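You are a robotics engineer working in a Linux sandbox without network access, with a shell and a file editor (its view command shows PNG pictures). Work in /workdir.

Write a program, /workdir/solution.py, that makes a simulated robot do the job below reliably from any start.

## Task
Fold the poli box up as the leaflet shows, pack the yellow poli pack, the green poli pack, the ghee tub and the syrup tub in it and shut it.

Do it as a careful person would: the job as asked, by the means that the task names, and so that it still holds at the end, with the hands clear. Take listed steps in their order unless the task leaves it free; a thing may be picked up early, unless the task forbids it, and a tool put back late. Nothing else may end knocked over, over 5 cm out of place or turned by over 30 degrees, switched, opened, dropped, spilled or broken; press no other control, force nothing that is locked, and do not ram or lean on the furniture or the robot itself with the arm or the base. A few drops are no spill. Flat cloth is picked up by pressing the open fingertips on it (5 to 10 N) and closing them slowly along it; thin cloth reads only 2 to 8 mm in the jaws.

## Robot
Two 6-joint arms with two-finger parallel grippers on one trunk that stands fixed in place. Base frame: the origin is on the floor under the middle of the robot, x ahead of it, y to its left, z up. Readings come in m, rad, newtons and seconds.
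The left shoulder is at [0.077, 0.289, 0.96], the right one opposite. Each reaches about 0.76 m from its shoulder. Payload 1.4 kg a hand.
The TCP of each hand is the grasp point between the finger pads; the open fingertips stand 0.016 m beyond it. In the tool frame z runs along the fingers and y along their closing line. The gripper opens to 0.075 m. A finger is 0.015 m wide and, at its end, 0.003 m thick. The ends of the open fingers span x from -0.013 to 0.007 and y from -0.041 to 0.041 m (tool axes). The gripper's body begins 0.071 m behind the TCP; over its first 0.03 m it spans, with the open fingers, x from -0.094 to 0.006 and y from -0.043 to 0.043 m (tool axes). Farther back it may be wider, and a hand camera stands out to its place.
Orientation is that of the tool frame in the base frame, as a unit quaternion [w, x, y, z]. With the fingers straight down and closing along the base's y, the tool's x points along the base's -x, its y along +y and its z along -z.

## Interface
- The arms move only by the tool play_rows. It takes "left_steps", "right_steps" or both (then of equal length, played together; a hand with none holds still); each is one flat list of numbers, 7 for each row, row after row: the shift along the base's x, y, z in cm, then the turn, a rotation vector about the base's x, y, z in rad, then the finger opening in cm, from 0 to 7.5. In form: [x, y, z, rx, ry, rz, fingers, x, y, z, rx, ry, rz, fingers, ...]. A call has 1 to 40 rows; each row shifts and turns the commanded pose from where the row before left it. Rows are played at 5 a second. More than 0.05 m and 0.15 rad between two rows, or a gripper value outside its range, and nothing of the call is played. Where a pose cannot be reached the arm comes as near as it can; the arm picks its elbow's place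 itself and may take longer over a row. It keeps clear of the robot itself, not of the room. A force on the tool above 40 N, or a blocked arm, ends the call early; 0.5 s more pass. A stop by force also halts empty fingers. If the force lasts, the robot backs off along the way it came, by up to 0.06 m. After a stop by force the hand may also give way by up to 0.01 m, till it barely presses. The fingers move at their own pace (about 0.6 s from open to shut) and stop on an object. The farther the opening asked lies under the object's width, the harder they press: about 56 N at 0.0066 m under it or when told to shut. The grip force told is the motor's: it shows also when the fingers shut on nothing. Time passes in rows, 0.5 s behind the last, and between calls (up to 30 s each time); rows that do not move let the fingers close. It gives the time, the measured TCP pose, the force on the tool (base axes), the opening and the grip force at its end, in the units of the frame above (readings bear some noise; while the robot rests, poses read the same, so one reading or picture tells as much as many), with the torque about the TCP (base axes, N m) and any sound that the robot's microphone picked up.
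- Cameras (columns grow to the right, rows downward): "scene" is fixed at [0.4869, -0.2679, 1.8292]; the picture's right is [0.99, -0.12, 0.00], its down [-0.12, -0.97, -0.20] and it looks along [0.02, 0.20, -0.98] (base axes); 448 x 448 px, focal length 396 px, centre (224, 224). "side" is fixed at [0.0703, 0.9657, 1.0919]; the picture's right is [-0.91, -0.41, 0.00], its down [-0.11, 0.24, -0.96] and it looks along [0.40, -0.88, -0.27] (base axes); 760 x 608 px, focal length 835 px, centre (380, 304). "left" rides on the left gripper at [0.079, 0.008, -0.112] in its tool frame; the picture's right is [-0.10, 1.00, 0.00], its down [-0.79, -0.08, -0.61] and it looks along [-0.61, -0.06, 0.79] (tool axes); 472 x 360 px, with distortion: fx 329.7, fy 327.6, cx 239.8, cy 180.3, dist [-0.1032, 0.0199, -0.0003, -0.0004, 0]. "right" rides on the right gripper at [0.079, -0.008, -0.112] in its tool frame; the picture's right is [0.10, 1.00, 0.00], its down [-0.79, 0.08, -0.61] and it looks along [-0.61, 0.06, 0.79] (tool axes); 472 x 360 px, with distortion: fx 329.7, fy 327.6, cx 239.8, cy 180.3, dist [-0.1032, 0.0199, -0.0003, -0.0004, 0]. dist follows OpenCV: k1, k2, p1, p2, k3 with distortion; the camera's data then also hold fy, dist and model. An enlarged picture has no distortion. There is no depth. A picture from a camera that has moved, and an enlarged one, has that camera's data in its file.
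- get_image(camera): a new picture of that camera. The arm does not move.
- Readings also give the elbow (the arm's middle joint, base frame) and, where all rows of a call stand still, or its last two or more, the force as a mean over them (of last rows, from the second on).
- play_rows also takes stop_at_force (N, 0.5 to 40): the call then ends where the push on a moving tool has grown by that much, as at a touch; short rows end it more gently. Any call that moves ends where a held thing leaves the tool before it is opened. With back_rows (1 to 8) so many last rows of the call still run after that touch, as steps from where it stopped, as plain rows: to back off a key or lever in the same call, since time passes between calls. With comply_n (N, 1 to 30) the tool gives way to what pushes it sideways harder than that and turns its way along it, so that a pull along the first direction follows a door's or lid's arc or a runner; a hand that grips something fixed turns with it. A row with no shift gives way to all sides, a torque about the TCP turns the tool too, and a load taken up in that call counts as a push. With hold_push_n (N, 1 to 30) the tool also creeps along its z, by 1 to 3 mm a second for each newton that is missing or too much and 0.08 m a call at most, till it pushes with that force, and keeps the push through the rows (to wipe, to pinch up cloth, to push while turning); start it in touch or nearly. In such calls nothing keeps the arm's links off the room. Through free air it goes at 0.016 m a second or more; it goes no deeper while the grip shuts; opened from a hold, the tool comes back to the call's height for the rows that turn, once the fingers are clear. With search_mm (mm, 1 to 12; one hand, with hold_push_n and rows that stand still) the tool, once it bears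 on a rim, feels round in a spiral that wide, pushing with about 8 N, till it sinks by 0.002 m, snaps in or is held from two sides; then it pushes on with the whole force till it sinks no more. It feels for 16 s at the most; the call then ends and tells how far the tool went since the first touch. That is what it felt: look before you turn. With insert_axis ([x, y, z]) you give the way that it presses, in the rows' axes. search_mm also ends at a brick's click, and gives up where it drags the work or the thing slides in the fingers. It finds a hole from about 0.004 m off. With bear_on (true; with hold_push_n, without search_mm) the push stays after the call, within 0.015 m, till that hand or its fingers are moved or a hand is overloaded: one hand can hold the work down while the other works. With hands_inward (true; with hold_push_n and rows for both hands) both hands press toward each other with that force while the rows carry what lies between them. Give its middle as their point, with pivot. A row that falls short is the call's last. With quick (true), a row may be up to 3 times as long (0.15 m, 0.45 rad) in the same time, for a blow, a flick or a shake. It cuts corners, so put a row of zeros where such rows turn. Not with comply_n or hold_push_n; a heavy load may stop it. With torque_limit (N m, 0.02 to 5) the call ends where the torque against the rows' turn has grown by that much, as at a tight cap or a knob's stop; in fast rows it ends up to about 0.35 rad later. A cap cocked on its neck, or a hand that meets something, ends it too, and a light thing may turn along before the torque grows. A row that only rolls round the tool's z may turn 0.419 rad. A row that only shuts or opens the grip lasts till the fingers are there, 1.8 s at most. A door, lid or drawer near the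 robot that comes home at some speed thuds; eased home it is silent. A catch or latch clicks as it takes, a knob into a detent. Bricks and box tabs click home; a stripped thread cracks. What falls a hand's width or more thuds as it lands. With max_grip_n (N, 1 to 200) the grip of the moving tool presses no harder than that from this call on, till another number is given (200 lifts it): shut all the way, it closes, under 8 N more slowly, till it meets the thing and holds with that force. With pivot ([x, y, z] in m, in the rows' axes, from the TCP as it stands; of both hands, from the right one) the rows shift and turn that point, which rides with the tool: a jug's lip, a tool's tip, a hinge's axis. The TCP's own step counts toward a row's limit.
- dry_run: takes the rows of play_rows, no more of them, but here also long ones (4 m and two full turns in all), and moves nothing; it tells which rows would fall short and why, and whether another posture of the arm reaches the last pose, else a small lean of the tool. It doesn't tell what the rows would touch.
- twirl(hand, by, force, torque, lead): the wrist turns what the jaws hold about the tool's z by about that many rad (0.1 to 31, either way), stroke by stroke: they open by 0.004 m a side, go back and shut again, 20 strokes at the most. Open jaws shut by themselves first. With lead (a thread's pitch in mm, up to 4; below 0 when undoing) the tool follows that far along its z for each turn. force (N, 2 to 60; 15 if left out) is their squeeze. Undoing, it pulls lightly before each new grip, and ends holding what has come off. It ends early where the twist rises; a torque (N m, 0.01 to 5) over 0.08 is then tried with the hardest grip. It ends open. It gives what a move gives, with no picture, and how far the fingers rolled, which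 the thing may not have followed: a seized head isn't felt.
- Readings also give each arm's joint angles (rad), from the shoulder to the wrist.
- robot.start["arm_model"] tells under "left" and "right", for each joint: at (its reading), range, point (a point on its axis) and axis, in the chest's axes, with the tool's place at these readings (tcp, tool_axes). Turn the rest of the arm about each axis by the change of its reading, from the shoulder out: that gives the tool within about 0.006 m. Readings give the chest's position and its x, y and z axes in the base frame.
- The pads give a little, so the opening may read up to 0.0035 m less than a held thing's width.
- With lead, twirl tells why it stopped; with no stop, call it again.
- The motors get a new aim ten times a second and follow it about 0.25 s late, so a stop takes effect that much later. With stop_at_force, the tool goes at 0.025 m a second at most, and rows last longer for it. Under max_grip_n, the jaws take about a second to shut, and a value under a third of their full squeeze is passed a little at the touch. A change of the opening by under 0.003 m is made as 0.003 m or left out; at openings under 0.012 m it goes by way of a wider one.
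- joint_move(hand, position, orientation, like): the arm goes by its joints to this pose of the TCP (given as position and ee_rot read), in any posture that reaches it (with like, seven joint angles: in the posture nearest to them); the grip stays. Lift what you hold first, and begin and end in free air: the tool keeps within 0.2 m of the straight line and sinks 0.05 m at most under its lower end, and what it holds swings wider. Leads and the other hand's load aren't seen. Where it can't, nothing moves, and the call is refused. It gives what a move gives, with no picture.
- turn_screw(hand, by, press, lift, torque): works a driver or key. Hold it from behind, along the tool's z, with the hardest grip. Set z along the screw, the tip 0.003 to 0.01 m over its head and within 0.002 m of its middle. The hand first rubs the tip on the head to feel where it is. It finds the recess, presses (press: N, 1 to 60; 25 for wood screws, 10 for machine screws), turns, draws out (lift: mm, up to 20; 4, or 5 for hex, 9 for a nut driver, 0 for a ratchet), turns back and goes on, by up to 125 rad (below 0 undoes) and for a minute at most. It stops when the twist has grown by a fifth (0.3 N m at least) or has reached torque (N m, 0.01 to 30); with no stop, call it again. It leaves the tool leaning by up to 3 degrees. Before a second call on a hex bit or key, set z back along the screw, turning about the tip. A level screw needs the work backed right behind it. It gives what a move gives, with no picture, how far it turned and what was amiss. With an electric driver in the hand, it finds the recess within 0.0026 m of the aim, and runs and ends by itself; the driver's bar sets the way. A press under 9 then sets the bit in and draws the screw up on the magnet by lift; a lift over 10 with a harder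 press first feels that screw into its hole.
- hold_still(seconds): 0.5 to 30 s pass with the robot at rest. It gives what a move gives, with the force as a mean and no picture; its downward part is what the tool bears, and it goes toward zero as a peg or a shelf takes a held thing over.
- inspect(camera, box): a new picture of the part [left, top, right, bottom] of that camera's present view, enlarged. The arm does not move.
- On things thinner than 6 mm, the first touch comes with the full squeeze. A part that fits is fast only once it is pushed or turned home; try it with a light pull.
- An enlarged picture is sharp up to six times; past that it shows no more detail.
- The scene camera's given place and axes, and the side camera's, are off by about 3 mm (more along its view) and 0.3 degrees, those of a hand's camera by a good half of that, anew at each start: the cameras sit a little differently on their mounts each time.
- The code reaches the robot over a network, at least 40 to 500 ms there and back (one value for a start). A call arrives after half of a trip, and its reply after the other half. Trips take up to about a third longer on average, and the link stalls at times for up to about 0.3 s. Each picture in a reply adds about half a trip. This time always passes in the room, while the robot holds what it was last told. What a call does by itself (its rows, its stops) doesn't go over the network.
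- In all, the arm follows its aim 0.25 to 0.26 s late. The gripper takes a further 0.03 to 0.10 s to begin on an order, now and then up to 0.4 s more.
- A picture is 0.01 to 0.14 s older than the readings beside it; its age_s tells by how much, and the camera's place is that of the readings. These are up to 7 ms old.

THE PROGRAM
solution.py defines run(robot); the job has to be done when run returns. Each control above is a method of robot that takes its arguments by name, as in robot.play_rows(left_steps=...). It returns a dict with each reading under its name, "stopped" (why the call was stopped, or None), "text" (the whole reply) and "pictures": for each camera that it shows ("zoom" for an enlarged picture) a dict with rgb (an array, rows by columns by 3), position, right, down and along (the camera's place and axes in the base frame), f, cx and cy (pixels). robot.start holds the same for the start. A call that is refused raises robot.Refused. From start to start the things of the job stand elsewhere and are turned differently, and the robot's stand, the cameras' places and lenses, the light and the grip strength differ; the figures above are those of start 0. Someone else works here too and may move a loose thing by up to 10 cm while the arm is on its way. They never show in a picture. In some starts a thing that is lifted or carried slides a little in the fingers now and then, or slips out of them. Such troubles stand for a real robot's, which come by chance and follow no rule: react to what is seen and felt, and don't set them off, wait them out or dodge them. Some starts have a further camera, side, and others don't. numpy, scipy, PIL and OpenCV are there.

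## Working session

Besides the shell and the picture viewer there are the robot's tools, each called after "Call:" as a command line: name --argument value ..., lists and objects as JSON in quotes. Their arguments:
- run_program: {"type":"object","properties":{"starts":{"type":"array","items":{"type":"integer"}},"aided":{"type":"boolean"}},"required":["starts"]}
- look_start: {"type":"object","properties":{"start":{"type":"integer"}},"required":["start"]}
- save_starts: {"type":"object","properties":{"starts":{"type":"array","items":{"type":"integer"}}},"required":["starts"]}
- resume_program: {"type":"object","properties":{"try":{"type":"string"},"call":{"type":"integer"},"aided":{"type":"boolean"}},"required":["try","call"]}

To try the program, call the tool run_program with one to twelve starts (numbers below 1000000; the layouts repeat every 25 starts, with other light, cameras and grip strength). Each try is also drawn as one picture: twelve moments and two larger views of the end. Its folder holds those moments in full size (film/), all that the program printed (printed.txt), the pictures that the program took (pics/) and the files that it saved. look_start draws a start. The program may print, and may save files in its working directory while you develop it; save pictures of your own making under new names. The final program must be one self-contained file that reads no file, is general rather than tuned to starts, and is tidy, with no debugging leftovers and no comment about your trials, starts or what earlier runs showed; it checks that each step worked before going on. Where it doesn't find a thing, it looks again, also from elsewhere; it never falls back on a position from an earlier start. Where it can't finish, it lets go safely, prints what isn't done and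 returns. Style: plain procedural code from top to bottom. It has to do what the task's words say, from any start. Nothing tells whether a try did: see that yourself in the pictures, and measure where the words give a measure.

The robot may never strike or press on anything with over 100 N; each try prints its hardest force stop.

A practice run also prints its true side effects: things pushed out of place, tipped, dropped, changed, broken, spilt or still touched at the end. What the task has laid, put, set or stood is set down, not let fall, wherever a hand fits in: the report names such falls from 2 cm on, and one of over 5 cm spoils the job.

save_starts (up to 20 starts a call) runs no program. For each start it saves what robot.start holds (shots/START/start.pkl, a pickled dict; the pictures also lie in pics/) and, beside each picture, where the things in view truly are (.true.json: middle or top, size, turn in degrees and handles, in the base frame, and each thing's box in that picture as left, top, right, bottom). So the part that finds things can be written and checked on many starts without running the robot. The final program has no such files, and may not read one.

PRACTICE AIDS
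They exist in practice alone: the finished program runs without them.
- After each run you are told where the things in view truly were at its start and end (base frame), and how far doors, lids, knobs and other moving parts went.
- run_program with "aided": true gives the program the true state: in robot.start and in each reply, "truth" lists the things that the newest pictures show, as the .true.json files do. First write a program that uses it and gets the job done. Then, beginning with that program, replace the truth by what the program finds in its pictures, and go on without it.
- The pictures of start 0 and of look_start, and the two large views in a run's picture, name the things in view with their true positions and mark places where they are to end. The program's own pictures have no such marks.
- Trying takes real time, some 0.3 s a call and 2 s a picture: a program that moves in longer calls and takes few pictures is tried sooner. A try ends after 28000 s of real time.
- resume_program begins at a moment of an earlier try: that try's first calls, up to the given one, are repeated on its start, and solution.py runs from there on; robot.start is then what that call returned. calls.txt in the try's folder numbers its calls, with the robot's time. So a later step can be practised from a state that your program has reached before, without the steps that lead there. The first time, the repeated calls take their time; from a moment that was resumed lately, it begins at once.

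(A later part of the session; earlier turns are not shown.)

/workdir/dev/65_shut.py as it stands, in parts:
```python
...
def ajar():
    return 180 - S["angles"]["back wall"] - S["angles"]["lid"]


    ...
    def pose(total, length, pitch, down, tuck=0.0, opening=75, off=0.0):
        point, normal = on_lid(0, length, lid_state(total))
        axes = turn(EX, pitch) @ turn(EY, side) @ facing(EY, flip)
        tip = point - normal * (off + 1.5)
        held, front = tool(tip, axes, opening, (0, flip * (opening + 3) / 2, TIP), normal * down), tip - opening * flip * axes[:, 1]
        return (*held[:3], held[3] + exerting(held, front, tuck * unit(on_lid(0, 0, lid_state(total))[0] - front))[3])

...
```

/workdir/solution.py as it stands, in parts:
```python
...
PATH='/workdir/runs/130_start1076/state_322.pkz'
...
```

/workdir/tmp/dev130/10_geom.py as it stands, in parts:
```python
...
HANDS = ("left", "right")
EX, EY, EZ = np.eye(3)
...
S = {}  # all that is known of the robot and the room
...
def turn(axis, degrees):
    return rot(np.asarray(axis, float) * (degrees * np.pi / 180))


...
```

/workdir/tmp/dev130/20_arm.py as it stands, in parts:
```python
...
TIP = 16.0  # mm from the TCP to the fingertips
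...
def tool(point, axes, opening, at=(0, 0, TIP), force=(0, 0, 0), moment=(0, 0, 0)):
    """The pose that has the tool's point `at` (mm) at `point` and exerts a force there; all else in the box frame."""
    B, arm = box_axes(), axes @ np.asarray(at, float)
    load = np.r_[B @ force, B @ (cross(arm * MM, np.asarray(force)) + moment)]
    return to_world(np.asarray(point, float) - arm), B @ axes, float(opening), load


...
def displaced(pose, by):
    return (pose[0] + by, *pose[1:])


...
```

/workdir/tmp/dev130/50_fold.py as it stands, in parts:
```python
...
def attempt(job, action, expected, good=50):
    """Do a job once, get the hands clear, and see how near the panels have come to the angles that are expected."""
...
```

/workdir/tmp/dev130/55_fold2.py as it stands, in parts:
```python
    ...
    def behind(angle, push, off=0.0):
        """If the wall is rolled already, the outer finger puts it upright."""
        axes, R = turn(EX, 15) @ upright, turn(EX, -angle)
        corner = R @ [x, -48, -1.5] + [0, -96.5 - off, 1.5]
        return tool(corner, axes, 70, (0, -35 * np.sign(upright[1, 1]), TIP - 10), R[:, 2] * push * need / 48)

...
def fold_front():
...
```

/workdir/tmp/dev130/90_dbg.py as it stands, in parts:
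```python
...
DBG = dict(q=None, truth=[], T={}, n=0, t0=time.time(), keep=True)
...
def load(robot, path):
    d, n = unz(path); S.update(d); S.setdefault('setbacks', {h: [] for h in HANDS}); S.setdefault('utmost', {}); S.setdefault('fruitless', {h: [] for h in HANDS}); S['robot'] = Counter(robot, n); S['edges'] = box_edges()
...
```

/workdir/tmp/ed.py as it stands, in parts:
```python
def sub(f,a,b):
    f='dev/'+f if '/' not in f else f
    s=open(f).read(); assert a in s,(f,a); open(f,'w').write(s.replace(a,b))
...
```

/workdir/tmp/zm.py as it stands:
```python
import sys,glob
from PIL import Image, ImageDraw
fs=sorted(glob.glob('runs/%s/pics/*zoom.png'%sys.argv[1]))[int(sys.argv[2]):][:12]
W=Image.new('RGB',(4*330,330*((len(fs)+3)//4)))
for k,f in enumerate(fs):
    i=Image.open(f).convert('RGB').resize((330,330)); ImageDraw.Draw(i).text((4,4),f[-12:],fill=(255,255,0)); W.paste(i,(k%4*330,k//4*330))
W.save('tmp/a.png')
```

Call:
resume_program --try "130_start1076" --call 322 --aided true

```text
start 1076: the program ran to its end; ended at 1307 s after 54 calls; force stops 0; side effects: poli tray was pushed out of place; picture: runs/133_start1076/film.png
truly, at the start (base frame, m): poli box middle [0.407, 0.157, 0.741], turned 7.0 degrees; poli pack middle [0.328, -0.183, 0.757], turned 98.0 degrees; poli box inside top [0.407, 0.159, 0.743], turned 7.0 degrees; poli pack middle [0.407, -0.172, 0.757], turned 98.0 degrees; ghee tub middle [0.498, -0.205, 0.759], turned 98.0 degrees; syrup tub middle [0.485, -0.116, 0.759], turned 98.0 degrees; order tray middle [0.412, -0.171, 0.746], turned 98.0 degrees; poli box left front ear middle [0.308, 0.021, 0.741], turned to -0.0 degrees (shut 90.0, open 0.0); poli box left side middle [0.292, 0.143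, 0.741], turned to 0.0 degrees (shut 90.0, open 0.0); poli box front wall middle [0.422, 0.038, 0.741], turned to -0.0 degrees (shut 90.0, open 0.0); poli box wall top middle [0.426, 0.01, 0.741], turned to -0.0 degrees (shut 90.0, open 0.0); poli box inner wall middle [0.429, -0.016, 0.741], turned to 0.0 degrees (shut 90.0, open 0.0); poli box left back ear middle [0.277, 0.262, 0.741], turned to 0.0 degrees (shut 90.0, open 0.0); poli box back wall middle [0.392, 0.277, 0.741], turned to -0.0 degrees (shut 90.0, open 0.0); poli box right front ear middle [0.537, 0.05, 0.741], turned to -0.0 degrees (shut 90.0, open 0.0); poli box right side middle [0.522, 0.172, 0.741], turned to 0.0 degrees (shut 90.0, open 0.0)
truly, at the end (base frame, m): poli box middle [0.439, 0.053, 0.741], turned 24.0 degrees; poli pack middle [0.295, -0.279, 0.757], turned 78.0 degrees; poli box inside top [0.439, 0.055, 0.743], turned 24.0 degrees; poli pack middle [0.373, -0.296, 0.757], turned 78.0 degrees; ghee tub middle [0.448, -0.357, 0.759], turned 78.0 degrees; syrup tub middle [0.466, -0.269, 0.759], turned 78.0 degrees
truly, parts that move: poli box left front ear turns from 90 (shut) to 0 (open) degrees: -0 at the start, -0 to 123.8 on the way, 92.8 at the end; poli box left side turns from 90 (shut) to 0 (open) degrees: 0 at the start, 0 to 91.6 on the way, 90.3 at the end; poli box front wall turns from 90 (shut) to 0 (open) degrees: -0 at the start, -0 to 90.7 on the way, 52.3 at the end; poli box wall top turns from 90 (shut) to 0 (open) degrees: -0 at the start, -0 to 98.5 on the way, 36.4 at the end; poli box inner wall turns from 90 (shut) to 0 (open) degrees: 0 at the start, 0 to 113 on the way, 63.5 at the end; poli box left back ear turns from 90 (shut) to 0 (open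) degrees: 0 at the start, 0 to 89.9 on the way, 89.8 at the end; poli box back wall turns from 90 (shut) to 0 (open) degrees: -0 at the start, -0 to 0.1 on the way, 0 at the end; poli box right front ear turns from 90 (shut) to 0 (open) degrees: -0 at the start, -0 to 121.4 on the way, 93 at the end
```

```bash
cd /workdir; sed -E 's/ l gap[^|]*//; s/RBE=[0-9]+ //; s/LBE=[0-9]+ //; s/BW=0 //' runs/133_start1076/log.txt | cut -c1-200; python3 tmp/zm.py 133_start1076 2
```

```text
roll_wall FW=90 WT=90 IW=90
  ready [439, 51, 24] merit 54 r c3 [2, -80, 45] t17 r7 l c5 [-25, 35, 6] t21 r83 cpu 0
  peek start #329 r gap 70.0 f 0 lag [2 1 0] -0d F [-6  0  0]| IW=49 WT=43 FW=53 RFE=93 LFE=93 LS=90 RS=91 B=([1, 0, 0], 0, 0)
  peek k7 #333 r gap 70.6 f 3 lag [-1  1 -1] +1d F [-4  6  0]| IW=49 WT=43 FW=91 LFE=93 LS=90 RFE=93 RS=91 B=([1, 0, 0], 0, 0)
   >> 335 _/g/work/_ ['stopped in row 5 (right hand): the held thing left the tool; the commanded pose is now the measured one']
  peek k8 #337 r gap 43.7 f 49 lag [0 0 0] +0d F [3 0 0]| IW=113 WT=8 FW=68 LFE=92 RFE=93 LS=90 RS=91 B=([2, 0, 1], 0, 0)
  peek k10 #341 r gap 44.5 f 34 lag [ -5 -14  -3] -3d F [ 6  4 -5]| IW=82 FW=61 WT=17 LFE=91 RFE=93 LS=90 RS=91 B=([1, 1, 0], 0, 0)
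  peek k12 #345 r gap 44.2 f 57 lag [ -5 -27 -10] -6d F [ 6  3 -5]| FW=41 IW=85 WT=40 LFE=91 RFE=93 LS=90 RS=91 B=([1, 1, 0], 0, 0)
  peek k14 #349 r gap 44.0 f 56 lag [ -4 -27  -2] -5d F [ 4  3 -9]| FW=42 IW=86 WT=40 LFE=101 RFE=101 LS=90 RS=91 B=([1, 1, 0], 0, 0)
  peek k17 #353 r gap 43.7 f 54 lag [ -4 -24   7] -3d F [  4   2 -14]| FW=43 IW=86 WT=40 LFE=110 RFE=109 LS=90 RS=91 B=([1, 1, 0], 0, 0)
  peek k20 #357 r gap 43.6 f 54 lag [ -4 -21   9] -3d F [  3   2 -14]| FW=43 IW=86 WT=40 LFE=112 RFE=111 LS=90 RS=91 B=([1, 1, 0], 0, 0)
setback: the front wall has not closed
    see tray #375 q1.00  d[0, 0, 0]
    see box #376 q0.98  d[0, 1, 0] err[-1, -1, 0] FW=51 WT=50 IW=52
@376 done t=1306 real=156
```

View /workdir/tmp/a.png

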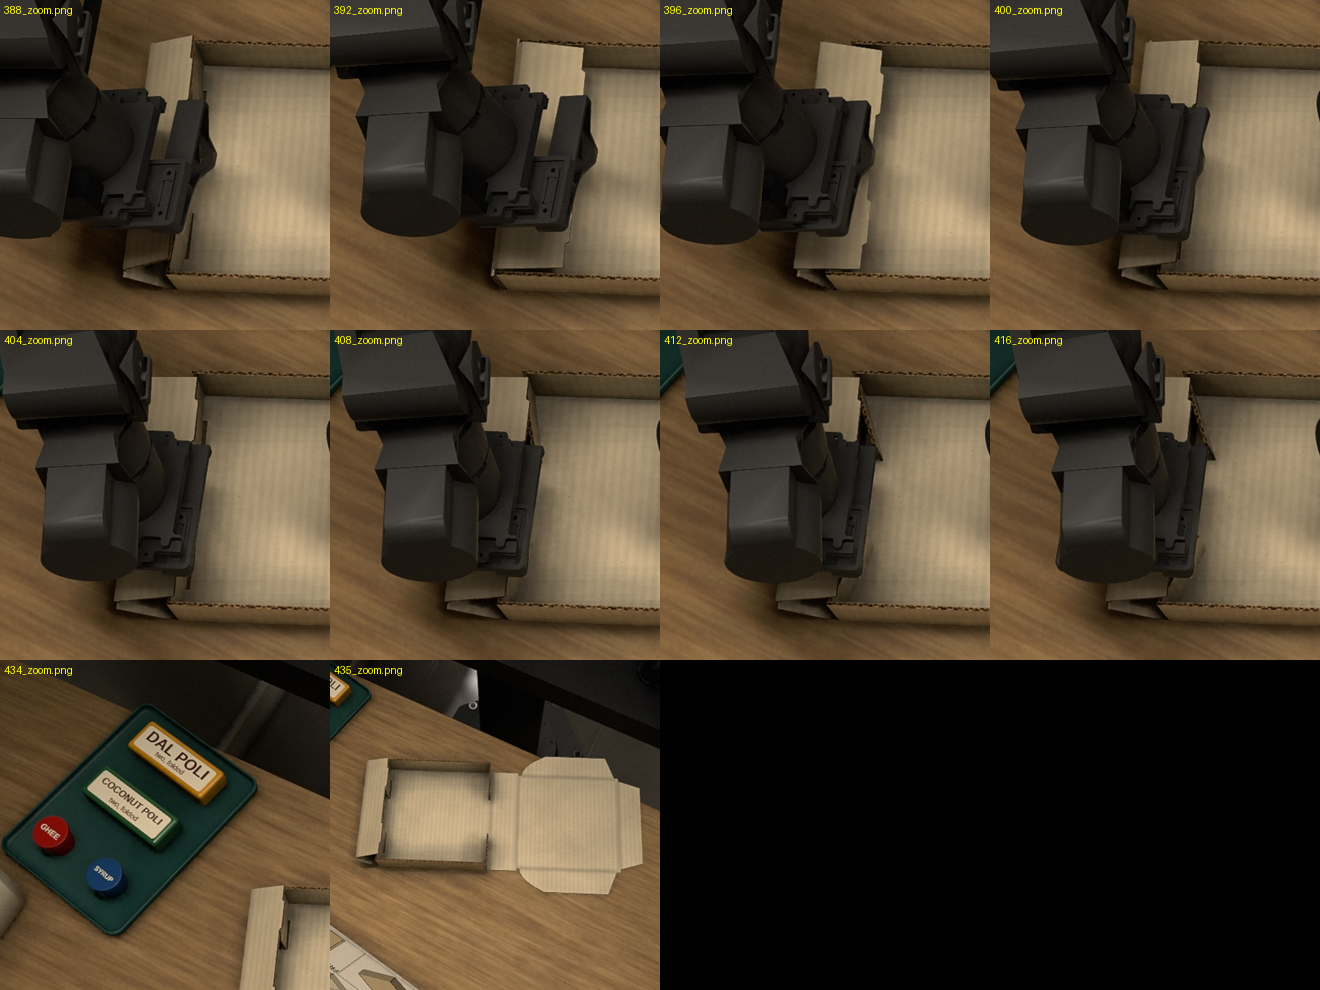

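```bash
cd /workdir; ls dev; wc -l dev/*.py; awk 'length>140 {print FILENAME": "FNR}' dev/[1-8]?_*.py; diff -r dev tmp/dev130 && echo same
```

```text
10_geom.py
20_arm.py
25_plan.py
30_see.py
40_cal.py
42_room.py
44_track.py
45_slide.py
50_fold.py
52_pry.py
55_fold2.py
57_lid.py
60_pack.py
65_shut.py
70_run.py
90_dbg.py
base0.py
build.sh
kin.py
outline.py
   155 dev/10_geom.py
   227 dev/20_arm.py
   251 dev/25_plan.py
   136 dev/30_see.py
   150 dev/40_cal.py
   231 dev/42_room.py
   319 dev/44_track.py
   290 dev/45_slide.py
   128 dev/50_fold.py
   109 dev/52_pry.py
   199 dev/55_fold2.py
    95 dev/57_lid.py
   175 dev/60_pack.py
   164 dev/65_shut.py
    55 dev/70_run.py
   117 dev/90_dbg.py
    41 dev/base0.py
    20 dev/kin.py
     2 dev/outline.py
  2864 total
dev/65_shut.py: 139
same
```

```bash
cd /workdir; cat dev/55_fold2.py
```

```text
def pinching(name, tip, way, flip, opening=0.0, back=0.0, **angles):
    """The pose that has a panel between the fingers; they point `way` degrees from the flat blank's X."""
    R, t = panel_frames({**S["angles"], **angles})[name]
    z = turn(EZ, way) @ EX
    axes = np.array([cross(flip * EZ, z), flip * EZ, z]).T
    return tool(R @ ([*tip, CARD / 2] - back * z) + t, R @ axes, opening)


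def ear_stroke(name, flip, lean, end):
    """The fingers take the ear from above and turn it about its crease, while the side leans out a little."""
    sx, sy = np.sign(PANELS[name][3][0])
    side, rest = PANELS[name][0], S["angles"][name]
    tip = sx * 121, sy * (93.3 + (42 if flip * sx * sy < 0 else 33))

    def pose(angle, opening=0.0, back=0.0):
        return pinching(name, tip, 90 + sx * 90 + lean, flip, opening, back, **{name: angle, side: 88})

    last = springs_back_to(end)
    return ([pose(rest, 40, 35), pose(rest, 40), pose(rest)], [pose(a) for a in np.linspace(rest, end, 13)[1:]],
            [pose(a) for a in np.linspace(end, last, 7)[1:]], [pose(last, 30), pose(last, 30, 35)])


def flat_places():
    """Where the blank may be held against a level push."""
    places = [(0, x, y) for x in (-50, 0, 50) for y in (-55, 0, 55)]
    return places + [(1, x, y) for x in (-60, 0, 60) for y in (-180, -125, 125, 190, 260)]


def ear_job(name):
    works = []
    for end in (158, 100):
        if springs_back_to(end) > S["angles"][name] + 35 or end > 150:
            for flip in (-1, 1):
                for lean in (-15, 0, 15):
                    come, fold, _, go = strokes = ear_stroke(name, flip, lean, end)
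                    keys = come[:2] + fold[1::2] + go[1:]
                    works += [(abs(lean) / 3 + (end < 150) * 12, hand, keys, strokes) for hand in HANDS]
    solids = panels() + panels(**{name: 60}) + panels(**{name: 120})
    return works, panels((name, PANELS[name][0])), holds_at(flat_places(), 8), solids


def fold_ears():
    for name in handiest(EARS, 80, ear_job):
        attempt(lambda: ear_job(name), roll_and_hold, {name: 86.0})


def exerting(pose, point, force, moment=(0, 0, 0)):
    """The pose with a force at a point and a moment, given in the box frame."""
    B = box_axes()
    return (*pose[:3], np.r_[B @ force, cross(to_world(point) - pose[0], B @ force) + B @ moment])


def tilt_stroke(name, y, lean, flip, end):
    """The fingers take a side and tip the box on its back or its front, so that the table folds the wall there."""
    sx, sy = np.sign(PANELS[name][1][0]), np.sign(end)

    def pose(tilt, opening=0.0, back=0.0, share=0.0):
        held = pinching(name, (sx * 113, sy * y), 90 + sx * (90 - sy * lean), flip, opening, back, base=tilt)
        return exerting(held, (0, sy * 96.5, 0), -EZ * (3.5 - sy) * share, -EX * 0.3 * sy * share)

    return ([pose(0, 30, 50), pose(0, 30), pose(0)], [pose(a, share=1) for a in np.linspace(0, end, 11)[1:]],
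            [pose(a, share=max(0.0, a / end * 2 - 1)) for a in np.linspace(end, 0, 11)[1:]], [pose(0, 30), pose(0, 30, 50)])


def tilt_job(wall, end):
    works = []
    for name in SIDES:
        for y in (-10, 25, 45, 65):
            for flip in (-1, 1):
                for lean in (0, 12, 24, 35, 46, 58):
                    come, fold, back, go = strokes = tilt_stroke(name, y, lean, flip, end)
                    keys = come[:2] + fold[1::2] + back[4:5] + go
                    works += [(abs(lean - abs(end) / 2) / 8, hand, keys, strokes) for hand in HANDS]
    rest = {wall: springs_back_to(abs(end) - 5)}
    states = [{}, {}] + [{"base": a, wall: abs(a)} for a in np.r_[np.linspace(0, end, 6)[1:], end / 2]] + [rest, rest]
    return works, sweeping(states, SIDES), None, [], *states[2::2]


def wall_end(x, front, top, inner):
    """A point on the free edge of the inner wall, the wall's normal and the way out along it."""
    R, t = panel_frames({**S["angles"], "front wall": front, "wall top": top, "inner wall": inner})["inner wall"]
    return R @ [x, -198, 0] + t, R[:, 2], -R[:, 1]


def wall_roll_stroke(x, upright):
    """The inner finger takes the wall up and rolls it over, while the outer one comes down behind it and backs it up."""
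    need = TORQUE * 180
    front, top, inner = (S["angles"][name] for name in ("front wall", "wall top", "inner wall"))

    def pose(front, top, inner, lever=np.inf, push=0.0, off=0.0):
        total = front + top + inner
        axes = turn(EX, np.interp(total, (190, 255), (15, 0))) @ upright
        end, normal, out = wall_end(x, front, top, inner)
        margin = min(np.interp(total, (150, 190), (19, 11)), end[2] - 3)
        tip = end - margin * (out if total > 90 else EZ) - 1.5 * (normal if total > 90 else EY) - EY * off
        opening = max(0.0, (tip[1] + 96.5 + np.interp(total, (190, 230), (5, 0))) / abs(axes[1, 1]))
        force = normal * need / (lever - margin * (total > 90)) - out * push - EZ * np.interp(total, (205, 240), (0, 9))
        at = pad_corner(axes, np.sign(upright[1, 1]), opening + 3) - EZ * 1.5
        backing = max(0.0, (1.25 * need + np.cross(tip - [x, -96.5, 1.5], force)[0]) / 45) * (total > 190)
        pose = tool(tip, axes, opening, at, force)
        return (*pose[:3], pose[3] + tool(tip, axes, opening, at + axes.T @ ([x, -98, 46] - tip), EY * backing)[3])

    def behind(angle, push, off=0.0):
        """If the wall is rolled already, the outer finger puts it upright."""
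        axes, R = turn(EX, 15) @ upright, turn(EX, -angle)
        corner = R @ [x, -48, -1.5] + [0, -96.5 - off, 1.5]
        return tool(corner, axes, 70, (0, -35 * np.sign(upright[1, 1]), TIP - 10), R[:, 2] * push * need / 48)

    if front + top + inner > 100:
        stroke = [behind(front, 0, 14)] + [behind(front + (90 - front) * s, s) for s in np.linspace(0, 1, 6)]
        top, inner = min(top, 70), min(inner, 55)
        stroke.append(displaced(pose(90, top, inner), EZ * 0.01))
    else:
        stroke = [pose(front, top, inner, off=14), pose(front, top, inner, push=2.5)]
        stroke += [pose(a, top + 7, inner + 6, 100, np.interp(a, (20, 60), (3, 1))) for a in np.linspace(front + 13, 90, 6)]
    stroke += [pose(90, a, inner + 11, 59, 2) for a in np.linspace(top + 15, 90, 6)]
    return stroke + [pose(90, 90, a, 46.5) for a in np.linspace(inner + 24, 76, 6)]


def wall_job():
    works = []
    for x in (-20, 0, 20):
        for flip in (-1, 1):
            for lean in (-35, -22, -10, 0, 10, 22, 35):
                poses = wall_roll_stroke(x, turn(EY, lean) @ facing(EY, flip))
                works += [(abs(lean) / 3 + abs(x) / 20, hand, [*poses[:7:3], *poses[7::3]], poses) for hand in HANDS]
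    places = [(abs(x) / 30 + max(0, y - 30) / 8, x, y) for x in (-50, -25, 0, 25, 50) for y in (10, 35, 55, 70)]
    return works, panels((*FRONT, "left front ear", "right front ear")), holds_at(places, 14, (0, -3, 0)), panels()


def seat_job():
    works = []
    for flip in (-1, 1):
        for lean in (-30, -15, 0, 15, 30):
            axes = turn(EX, lean) @ facing(EX, flip)
            poses = [tool((0, -92, z + abs(lean) / 12), axes, 70, force=-EZ * force) for z, force in ((72, 0), (52, 0), (51, 24))]
            works += [(abs(lean) / 2, hand, poses, poses) for hand in HANDS]
    return works, panels(FRONT)


def squeeze_job():
    works = []
    for flip in (-1, 1):
        for lean in (-30, -15, 0, 15, 30):
            axes = turn(EY, lean) @ facing(EY, flip)
            poses = [tool((0, -92, z), axes, 40, force=-EZ * force) for z, force in ((75, 0), (14, 0), (14, 8))]
            works += [(abs(lean) / 3, hand, poses, poses) for hand in HANDS]
    return works, panels((*FRONT, "left front ear", "right front ear"))


def close_wall(hand, pose):
    """Squeeze the rolled wall, with less and less load on the tabs, and bear on them again so that they catch in the slots."""
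    p, R, _, load = pose
    for held, force in ((load, 40), (NO_LOAD, 200), (loaded(pose, EZ * 3)[3], 200)):
        if gap(hand) > 11:
            move(hand, (p, R, 0.0, held), rows=7, max_grip_n=force)
            play({hand: [(p, R, 0.0, held)] * 3})
    if not 6 < gap(hand) < 12:
        raise Setback("the front wall has not closed")
    move(hand, (p, R, 0.0, load), (p, R, 15.0, load), (p, R, 30.0, NO_LOAD), rows=3, max_grip_n=200)


def roll_wall(hand, stroke, hold):
    take_hold(hold)
    travel(hand, stroke[0], 70)
    work(hand, stroke[1:], hold)
    if true_pose(hand)[0][2] > stroke[-1][0][2] + 0.018:
        work(hand, [raised(displaced(stroke[-7], EZ * 0.015), 0)], hold)
        raise Setback("the inner wall has not gone down")
    close_wall(hand, stroke[-1])


def squeeze_wall(hand, poses, hold):
    travel(hand, poses[0], 80, "box")
    move(hand, poses[1], step=8)
    close_wall(hand, poses[2])


def press_down(hand, poses, hold):
    travel(hand, poses[0], 80, "box")
    move(hand, *poses[1:], *poses[1::-1], step=5)


def fold_front():
    pressed = False
    for _ in range(10):
        if sum(S["angles"][name] for name in FRONT) < 12:
            attempt(lambda: tilt_job("front wall", -55), pinch_and_turn, {"front wall": 20.0})
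        elif not wall_closed(S["angles"]):
            attempt(wall_job, roll_wall, dict.fromkeys(FRONT, 90.0))
            pressed = False
        else:
            attempt(*((squeeze_job, squeeze_wall) if pressed else (seat_job, press_down)), dict.fromkeys(FRONT, 90.0))
            pressed = not pressed
            if S["clicks"] >= 2 and pressed and wall_closed(S["angles"]):
                return
    raise Trouble("the front wall's tabs are not home")
```

```bash
cd /workdir; cat tmp/x132.py; cat dev/build.sh; cat tmp/zm.py; sed -n 130,145p dev/65_shut.py; grep -n "^def work" -A22 dev/*.py | head -40
```

```text
def look(tag, hand):
    peek(tag, hand, other(hand))
    scene_picture(to_world(np.array([(-110,-160,0),(110,-30,0),(110,-160,60),(-110,-30,60)])))
def roll_wall(hand, stroke, hold):
    take_hold(hold)
    travel(hand, stroke[0], 70)
    look('start', hand)
    for a,b in ((1,7),(7,8),(8,10),(10,12),(12,14),(14,17),(17,20)):
        work(hand, stroke[a:b], hold); look('k%d'%b, hand)
    DBG['n']+=1
    if true_pose(hand)[0][2] > stroke[-1][0][2] + 0.018:
        work(hand, [raised(displaced(stroke[-7], EZ * 0.015), 0)], hold)
        raise Setback("the inner wall has not gone down")
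    close_wall(hand, stroke[-1])
def run(robot):
    sys.stdout = open('log.txt', 'w', buffering=1)
    load(robot, PATH); DBG['keep']=False
    try:
        for _ in range(1):
            attempt(wall_job, roll_wall, dict.fromkeys(FRONT, 90.0))
            if wall_closed(S['angles']): break
    except Exception: traceback.print_exc(file=sys.stdout)
#!/bin/bash
# usage: dev/build.sh  (experiment on stdin)
cd /workdir; cat dev/[1-9]?_*.py > solution.py; cat >> solution.py; python3 -m py_compile solution.py
import sys,glob
from PIL import Image, ImageDraw
fs=sorted(glob.glob('runs/%s/pics/*zoom.png'%sys.argv[1]))[int(sys.argv[2]):][:12]
W=Image.new('RGB',(4*330,330*((len(fs)+3)//4)))
for k,f in enumerate(fs):
    i=Image.open(f).convert('RGB').resize((330,330)); ImageDraw.Draw(i).text((4,4),f[-12:],fill=(255,255,0)); W.paste(i,(k%4*330,k//4*330))
W.save('tmp/a.png')
            pack(name)


def shut_box():
    clear_way()
    good = np.clip(plan(*shut_job())[0] - 2, 25, 44)
    for _ in range(6):
        if ajar() < 3:
            return
        attempt(*((flush_job, press_down) if ajar() < 8 else (shut_job, shut_lid)), {"back wall": 88.0, "lid": 93.0, "lid flap": 87.0}, good)
        good = 44
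    raise Trouble("the lid does not stay shut")


def tray_home():
    """Put the tray back where it stood. If there is no way, slide the box off the lane; failing that, go part of the way."""
dev/50_fold.py:67:def work(hand, poses, hold, step=5.0):
dev/50_fold.py-68-    """Move one hand while the other holds the blank down and against its push."""
dev/50_fold.py-69-    path, last = [], S["aim"][hand]
dev/50_fold.py-70-    for pose in poses:
dev/50_fold.py-71-        path += line(last, pose, step)
dev/50_fold.py-72-        last = pose
dev/50_fold.py-73-    held = [loaded(hold[2][0], -hold[3][1] * pose[3][:3] * [1, 1, 0] - EZ * hold[3][0]) for pose in path]
dev/50_fold.py-74-    play({hand: path, hold[1]: held})
dev/50_fold.py-75-
dev/50_fold.py-76-
dev/50_fold.py-77-def pinch_and_turn(hand, strokes, hold, dwell=0.0):
dev/50_fold.py-78-    come, fold, back, go = strokes
dev/50_fold.py-79-    if hold:
dev/50_fold.py-80-        take_hold(hold)
dev/50_fold.py-81-    travel(hand, come[0], 80, None if hold else "box")
dev/50_fold.py-82-    move(hand, come[1], step=8)
dev/50_fold.py-83-    play({hand: [come[2]] * 4})
dev/50_fold.py-84-    if not 0.8 < gap(hand) < 7:
dev/50_fold.py-85-        raise Setback("the pinch missed")
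dev/50_fold.py-86-    move(hand, *fold, step=10)
dev/50_fold.py-87-    if dwell:
dev/50_fold.py-88-        S["reply"] = S["robot"].hold_still(seconds=dwell)
dev/50_fold.py-89-    move(hand, *back, step=10)
```

```bash
cd /workdir; cat > tmp/e134.py <<'EOF'
exec(open('tmp/ed.py').read())
sub('55_fold2.py','''    def behind(angle, push, off=0.0):
        """If the wall is rolled already, the outer finger puts it upright."""
        axes, R = turn(EX, 15) @ upright, turn(EX, -angle)
        corner = R @ [x, -48, -1.5] + [0, -96.5 - off, 1.5]
        return tool(corner, axes, 70, (0, -35 * np.sign(upright[1, 1]), TIP - 10), R[:, 2] * push * need / 48)

    if front + top + inner > 100:
        stroke = [behind(front, 0, 14)] + [behind(front + (90 - front) * s, s) for s in np.linspace(0, 1, 6)]
        top, inner = min(top, 70), min(inner, 55)
        stroke.append(displaced(pose(90, top, inner), EZ * 0.01))
''','''    def behind(share, opening=70, off=0.0):
        """If the wall is rolled already, the outer finger puts it upright and the inner one passes over its free edge."""
        axes, R = turn(EX, 15 + 15 * share) @ upright, turn(EX, (front - 90) * share - front)
        corner = R @ [x, -48, -1.5] + [0, -96.5 - off, 1.5]
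        return tool(corner, axes, opening, (0, -opening / 2 * np.sign(upright[1, 1]), TIP - 10), R[:, 2] * share * need / 48)

    if front + top + inner > 100:
        top, inner = min(top, 70), min(inner, 55)
        ready = pose(90, top, inner)
        stroke = [behind(0, off=14), *map(behind, np.linspace(0, 1, 5)), behind(1, ready[2]), ready]
''')
sub('65_shut.py','''        attempt(*((flush_job, press_down) if ajar() < 8 else (shut_job, shut_lid)), {"back wall": 88.0, "lid": 93.0, "lid flap": 87.0}, good)
''','''        job, act = (flush_job, press_down) if ajar() < 8 else (shut_job, shut_lid)
        attempt(job, act, {"back wall": 88.0, "lid": 93.0, "lid flap": 87.0}, good)
''')
EOF
cat tmp/ed.py; python3 tmp/e134.py; diff -r dev tmp/dev130 | head -50; (echo "PATH='/workdir/runs/130_start1076/state_322.pkz'"; cat tmp/x132.py) | dev/build.sh; ls runs | tail -5
```

```text
def sub(f,a,b):
    f='dev/'+f if '/' not in f else f
    s=open(f).read(); assert a in s,(f,a); open(f,'w').write(s.replace(a,b))
def block(f,start,end,new):
    f='dev/'+f if '/' not in f else f
    s=open(f).read(); i=s.index(start); j=s.index(end,i+1) if end else len(s); open(f,'w').write(s[:i]+new+s[j:])
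diff -r dev/55_fold2.py tmp/dev130/55_fold2.py
105,107c105,107
<     def behind(share, opening=70, off=0.0):
<         """If the wall is rolled already, the outer finger puts it upright and the inner one passes over its free edge."""
<         axes, R = turn(EX, 15 + 15 * share) @ upright, turn(EX, (front - 90) * share - front)
---
>     def behind(angle, push, off=0.0):
>         """If the wall is rolled already, the outer finger puts it upright."""
>         axes, R = turn(EX, 15) @ upright, turn(EX, -angle)
109c109
<         return tool(corner, axes, opening, (0, -opening / 2 * np.sign(upright[1, 1]), TIP - 10), R[:, 2] * share * need / 48)
---
>         return tool(corner, axes, 70, (0, -35 * np.sign(upright[1, 1]), TIP - 10), R[:, 2] * push * need / 48)
111a112
>         stroke = [behind(front, 0, 14)] + [behind(front + (90 - front) * s, s) for s in np.linspace(0, 1, 6)]
113,114c114
<         ready = pose(90, top, inner)
<         stroke = [behind(0, off=14), *map(behind, np.linspace(0, 1, 5)), behind(1, ready[2]), ready]
---
>         stroke.append(displaced(pose(90, top, inner), EZ * 0.01))
diff -r dev/65_shut.py tmp/dev130/65_shut.py
139,140c139
<         job, act = (flush_job, press_down) if ajar() < 8 else (shut_job, shut_lid)
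<         attempt(job, act, {"back wall": 88.0, "lid": 93.0, "lid flap": 87.0}, good)
---
>         attempt(*((flush_job, press_down) if ajar() < 8 else (shut_job, shut_lid)), {"back wall": 88.0, "lid": 93.0, "lid flap": 87.0}, good)
130_start1073
130_start1076
131_start1076
132_start1076
133_start1076
```

Call:
resume_program --try "130_start1076" --call 322 --aided true

```text
start 1076: the program ran to its end; ended at 1293 s after 44 calls; force stops 0; side effects: poli tray was pushed out of place; picture: runs/134_start1076/film.png
truly, at the start (base frame, m): poli box middle [0.407, 0.157, 0.741], turned 7.0 degrees; poli pack middle [0.328, -0.183, 0.757], turned 98.0 degrees; poli box inside top [0.407, 0.159, 0.743], turned 7.0 degrees; poli pack middle [0.407, -0.172, 0.757], turned 98.0 degrees; ghee tub middle [0.498, -0.205, 0.759], turned 98.0 degrees; syrup tub middle [0.485, -0.116, 0.759], turned 98.0 degrees; order tray middle [0.412, -0.171, 0.746], turned 98.0 degrees; poli box left front ear middle [0.308, 0.021, 0.741], turned to -0.0 degrees (shut 90.0, open 0.0); poli box left side middle [0.292, 0.143, 0.741], turned to 0.0 degrees (shut 90.0, open 0.0); poli box front wall middle [0.422, 0.038, 0.741], turned to -0.0 degrees (shut 90.0, open 0.0); poli box wall top middle [0.426, 0.01, 0.741], turned to -0.0 degrees (shut 90.0, open 0.0); poli box inner wall middle [0.429, -0.016, 0.741], turned to 0.0 degrees (shut 90.0, open 0.0); poli box left back ear middle [0.277, 0.262, 0.741], turned to 0.0 degrees (shut 90.0, open 0.0); poli box back wall middle [0.392, 0.277, 0.741], turned to -0.0 degrees (shut 90.0, open 0.0); poli box right front ear middle [0.537, 0.05, 0.741], turned to -0.0 degrees (shut 90.0, open 0.0); poli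 box right side middle [0.522, 0.172, 0.741], turned to 0.0 degrees (shut 90.0, open 0.0)
truly, at the end (base frame, m): poli box middle [0.44, 0.055, 0.741], turned 24.0 degrees; poli pack middle [0.295, -0.279, 0.757], turned 78.0 degrees; poli box inside top [0.439, 0.057, 0.743], turned 24.0 degrees; poli pack middle [0.373, -0.296, 0.757], turned 78.0 degrees; ghee tub middle [0.448, -0.357, 0.759], turned 78.0 degrees; syrup tub middle [0.466, -0.269, 0.759], turned 78.0 degrees
truly, parts that move: poli box left front ear turns from 90 (shut) to 0 (open) degrees: -0 at the start, -0 to 94 on the way, 89.6 at the end; poli box left side turns from 90 (shut) to 0 (open) degrees: 0 at the start, 0 to 91.3 on the way, 91.2 at the end; poli box front wall turns from 90 (shut) to 0 (open) degrees: -0 at the start, -0 to 90.6 on the way, 89.6 at the end; poli box wall top turns from 90 (shut) to 0 (open) degrees: -0 at the start, -0 to 82.9 on the way, 75.9 at the end; poli box inner wall turns from 90 (shut) to 0 (open) degrees: 0 at the start, 0 to 110.5 on the way, 103 at the end; poli box left back ear turns from 90 (shut) to 0 (open) degrees: 0 at the start, 0 to 89.9 on the way, 89.8 at the end; poli box back wall turns from 90 (shut) to 0 (open) degrees: -0 at the start, -0 to 0.1 on the way, 0 at the end; poli box right front ear turns from 90 (shut) to 0 (open) degrees: -0 at the start, -0 to 94 on the way, 89.6 at the end
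```

```bash
cd /workdir; cut -c1-200 runs/134_start1076/log.txt | tail -30; python3 tmp/zm.py 134_start1076 2
```

```text
roll_wall FW=90 WT=90 IW=90
  ready [439, 51, 24] merit 63 r c3 [2, -77, 51] t24 r6 l c4 [-25, 35, 6] t21 r40 cpu 0
  peek start #329 r gap 70.0 f 0 lag [2 1 0] -0d F [-3 -1  0] l gap 0.0 f 44 lag [ 2  0 -1] -1d F [  0  -2 -12] | IW=49 WT=43 FW=53 LBE=90 RFE=93 LFE=93 LS=90 BW=0 RBE=90 RS=91 B=([2, 0, 0], 0, 0)
  peek k7 #333 r gap 45.0 f 3 lag [ 1 -2 -4] -1d F [1 5 1] l gap 0.0 f 44 lag [ 0  1 -2] -0d F [  2  -7 -13] | WT=43 IW=49 FW=91 LBE=90 LFE=94 RFE=94 LS=90 BW=0 RBE=90 RS=91 B=([2, 2, 0], 0, 0)
  peek k8 #337 r gap 44.6 f 0 lag [-1 -2 -1] -0d F [-9  0 -1] l gap 0.0 f 44 lag [ 2  2 -2] -0d F [  1  -3 -12] | IW=51 WT=59 FW=75 LBE=90 RFE=93 LFE=93 LS=90 BW=0 RBE=90 RS=91 B=([2, 2, 0], 0, 0)
  peek k10 #341 r gap 41.0 f 2 lag [ -4   4 -12] -0d F [-6  0 -3] l gap 0.0 f 44 lag [ 2  1 -2] -0d F [ -1  -2 -12] | IW=70 FW=84 WT=67 LFE=89 LBE=90 RFE=90 LS=91 BW=0 RBE=90 RS=92 B=([2, 2, 0], 0, 0)
  peek k12 #345 r gap 35.8 f 0 lag [ -6  -4 -21] -2d F [-3 -1 -2] l gap 0.0 f 44 lag [ 2  0 -2] -0d F [  1  -2 -12] | FW=88 IW=76 WT=78 LFE=90 LBE=90 RFE=90 LS=91 BW=0 RBE=90 RS=92 B=([1, 2, 0], 0, 0)
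  peek k14 #349 r gap 32.0 f 1 lag [ -5  -4 -14] -1d F [-9 -3 -6] l gap 0.0 f 44 lag [ 1  0 -2] -1d F [  1  -2 -12] | FW=88 IW=79 WT=78 LFE=90 LBE=90 RFE=90 LS=91 BW=0 RBE=90 RS=92 B=([1, 2, 0], 0, 0)
   >> 351 _/g/work/_ ['stopped in row 4 (right hand): the held thing left the tool; the commanded pose is now the measured one']
  peek k17 #353 r gap 22.0 f 3 lag [0 0 0] +0d F [1 0 0] l gap 0.0 f 44 lag [0 0 0] +0d F [0 0 0] | IW=81 FW=88 WT=83 LFE=90 RFE=90 LBE=90 LS=91 BW=0 RBE=90 RS=91 B=([1, 5, 0], 0, 0)
   >> 355 _/g/work/_ ['stopped in row 10 (right hand): the held thing left the tool; the commanded pose is now the measured one']
  peek k20 #357 r gap 21.1 f 0 lag [0 0 0] +0d F [0 0 0] l gap 0.0 f 44 lag [0 0 0] +0d F [0 0 0] | FW=90 IW=105 WT=70 LFE=90 RFE=90 LBE=90 LS=91 BW=0 RBE=90 RS=91 B=([1, 5, 0], 0, 0)
    see box #366 q0.99  d[1, 3, 1] err[-1, -1, 0] FW=90 WT=90 IW=90
@366 done t=1292 real=60
```

View /workdir/tmp/a.png

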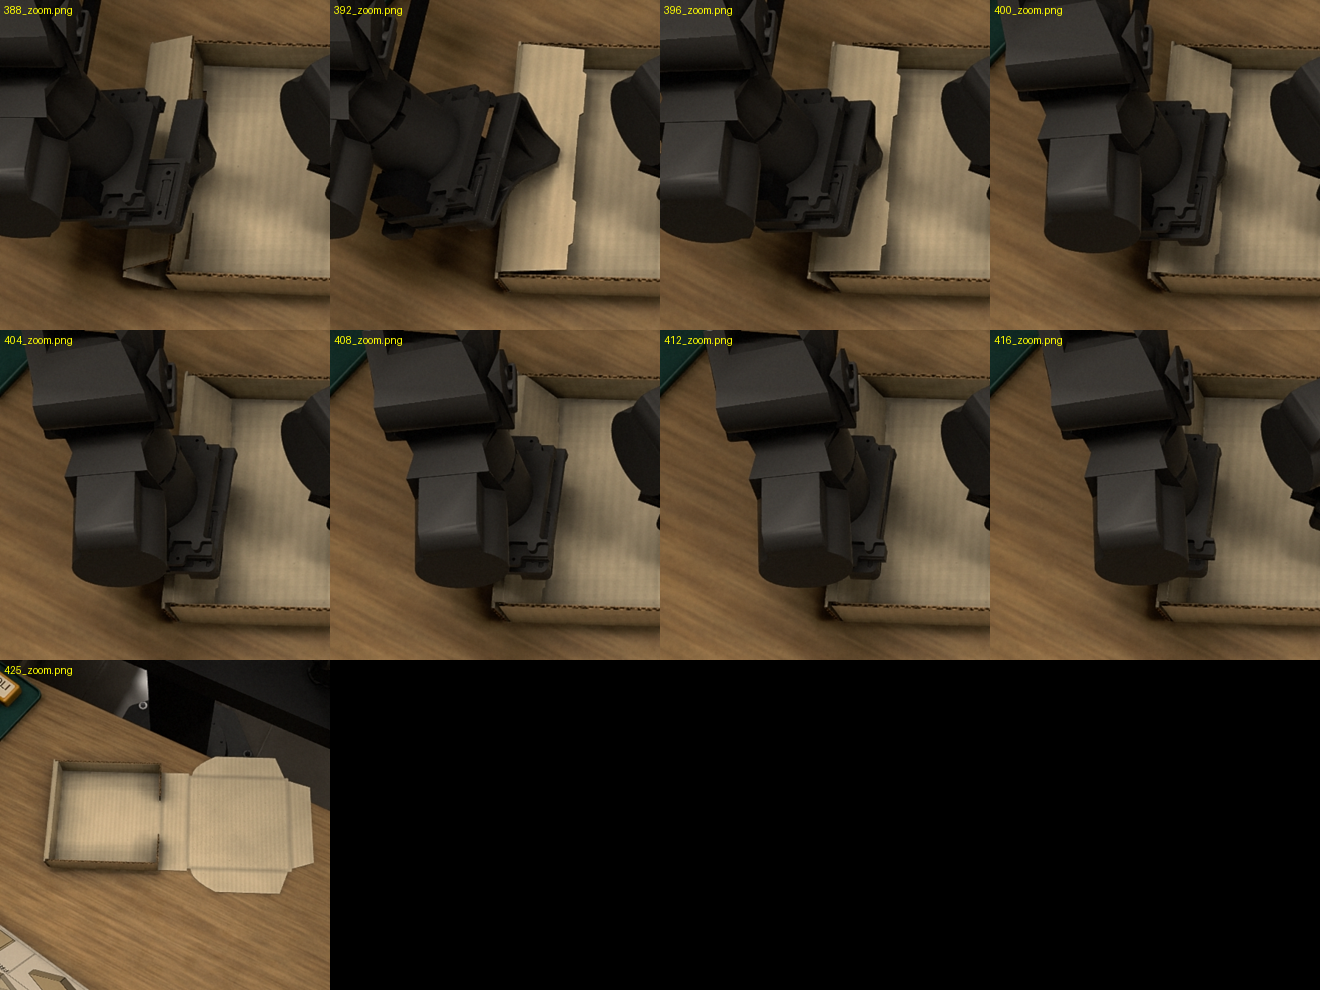

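```bash
cd /workdir; cat > tmp/e135.py <<'EOF'
exec(open('tmp/ed.py').read())
sub('55_fold2.py','''                works += [(abs(lean) / 3 + abs(x) / 20, hand, [*poses[:7:3], *poses[7::3]], poses) for hand in HANDS]
''','''                cost = abs(lean) / 3 + (abs(lean) > 30) * 6 + abs(x) / 20
                works += [(cost, hand, [*poses[:7:3], *poses[7::3]], poses) for hand in HANDS]
''')
EOF
python3 tmp/e135.py
cat > tmp/x135.py <<'EOF'
def run(robot):
    sys.stdout = open('log.txt', 'w', buffering=1)
    load(robot, PATH); DBG['keep']=False
    try:
        fold_front()
        print('front done', S['clicks'])
    except Exception: traceback.print_exc(file=sys.stdout)
EOF
(echo "PATH='/workdir/runs/130_start1076/state_322.pkz'"; cat tmp/x135.py) | dev/build.sh; grep -n "^def attempt" -A32 dev/*.py | cut -d- -f3- | head -50; grep -h "roll_wall" -A1 runs/129_start*/log.txt runs/130_start*/log.txt | grep ready | cut -c1-110
```

```text
dev/50_fold.py:99:def attempt(job, action, expected, good=50):
    """Do a job once, get the hands clear, and see how near the panels have come to the angles that are expected."""
    chosen = []
    try:
        (_, hand, _, strokes), hold = chosen = ready(job, good)
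        action(hand, strokes, hold)
        park(hand)
        park(other(hand))
    except Setback as reason:
        blame(*chosen)
        recover(reason)
    look_at("box", expected)


def handiest(names, least, job):
    """One after the other, the panel that is easiest to work on of those that do not yet rest at the least angle.

    With each near miss, a little less will do.
    """
    failures, misses = dict.fromkeys(names, 0), dict.fromkeys(names, 0)
    for _ in range(4 * len(names) + 6):
        left = [name for name in names if S["angles"][name] < least - 2 * min(4, misses[name])]
        if not left:
            return
        name = max(left, key=lambda name: (-failures[name], plan(*job(name))[0])) if left[1:] else left[0]
        before = S["angles"][name]
        yield name
        failures[name] += S["angles"][name] < before + 15
        misses[name] += S["angles"][name] > least - 10
    raise Trouble("the " + left[0] + " will not stay folded")
  ready [449, 55, -22] merit 62 r c3 [6, -161, 62] t17 r48 l c4 [-25, 35, 6] t21 r40 cpu 0
  ready [474, 110, 33] merit 56 r c8 [-14, -161, 63] t26 r-3 l c4 [25, 35, 6] t21 r41 cpu 0
  ready [405, 138, -3] merit 63 r c1 [-20, -161, 61] t14 r35 l c3 [0, 35, 6] t21 r40 cpu 0
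  ready [462, 41, 27] merit 56 r c4 [-14, -161, 62] t17 r-6 l c3 [0, 35, 6] t21 r41 cpu 0
  ready [446, -18, 152] merit 62 l c4 [14, -159, 64] t17 r-10 r c4 [-25, 35, 6] t21 r41 cpu 0
  ready [447, 17, 157] merit 63 l c3 [-6, -159, 63] t17 r-9 r c3 [0, 35, 6] t21 r41 cpu 0
  ready [402, 55, 29] merit 57 r c3 [2, -80, 45] t17 r4 l c5 [-25, 35, 6] t21 r82 cpu 0
  ready [474, 69, 36] merit 55 r c12 [6, -163, 64] t37 r-6 l c3 [0, 35, 6] t21 r41 cpu 0
  ready [396, 100, 163] merit 64 l c1 [20, -158, 63] t15 r-15 r c3 [0, 35, 6] t21 r41 cpu 0
  ready [429, -52, 3] merit 64 r c1 [-20, -169, 54] t14 r1 l c3 [0, 35, 6] t21 r41 cpu 0
  ready [414, -16, 3] merit 63 r c3 [6, -160, 63] t17 r10 l c3 [0, 35, 6] t21 r40 cpu 0
  ready [382, 219, 196] merit 57 l c4 [-26, -155, 66] t17 r-5 r c5 [25, 35, 6] t21 r-90 cpu 0
  ready [394, 116, -25] merit 54 r c1 [20, -161, 61] t14 r59 l c4 [-25, 35, 6] t21 r-8 cpu 0
  ready [422, 154, 185] merit 63 l c3 [-6, -160, 62] t17 r-2 r c3 [0, 35, 6] t21 r41 cpu 0
  ready [472, 11, 36] merit 51 r c13 [-14, -161, 65] t37 r-13 l c3 [0, 35, 6] t21 r41 cpu 0
  ready [393, 33, 167] merit 63 l c3 [-6, -158, 64] t17 r0 r c3 [0, 35, 6] t21 r41 cpu 0
  ready [383, 212, 195] merit 60 l c4 [-26, -157, 65] t17 r-4 r c3 [0, 35, 6] t21 r42 cpu 0
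  ready [384, 224, 195] merit 56 l c1 [20, -81, 44] t15 r4 r c4 [0, 35, 6] t21 r85 cpu 0
  ready [463, 46, 18] merit 63 r c3 [6, -161, 62] t17 r2 l c3 [0, 35, 6] t21 r41 cpu 0
  ready [402, 71, -9] merit 62 r c4 [-26, -158, 64] t17 r32 l c3 [0, 35, 6] t21 r41 cpu 0
  ready [483, 63, 38] merit 54 r c13 [-14, -162, 65] t37 r-9 l c3 [0, 35, 6] t21 r40 cpu 0
  ready [472, 26, 143] merit 58 l c8 [14, -148, 72] t26 r-20 r c4 [0, 35, 7] t35 r0 cpu 0
  ready [477, 70, 35] merit 53 r c12 [6, -160, 66] t37 r-5 l c3 [0, 35, 6] t21 r41 cpu 0
  ready [475, 72, 34] merit 58 r c8 [-14, -115, 80] t26 r-4 l c4 [25, 35, 6] t21 r41 cpu 0
  ready [439, 51, 24] merit 54 r c3 [2, -80, 45] t17 r7 l c5 [-25, 35, 6] t21 r83 cpu 0
  ready [496, -26, 14] merit 54 r c3 [2, -81, 44] t17 r5 l c4 [0, 35, 7] t35 r42 cpu 0
  ready [496, -26, 14] merit 51 r c8 [-16, -81, 45] t26 r8 l c4 [25, 35, 6] t21 r41 cpu 0
  ready [474, -25, -16] merit 53 r c1 [-20, -81, 44] t14 r36 l c5 [0, 35, 7] t35 r36 cpu 0
```

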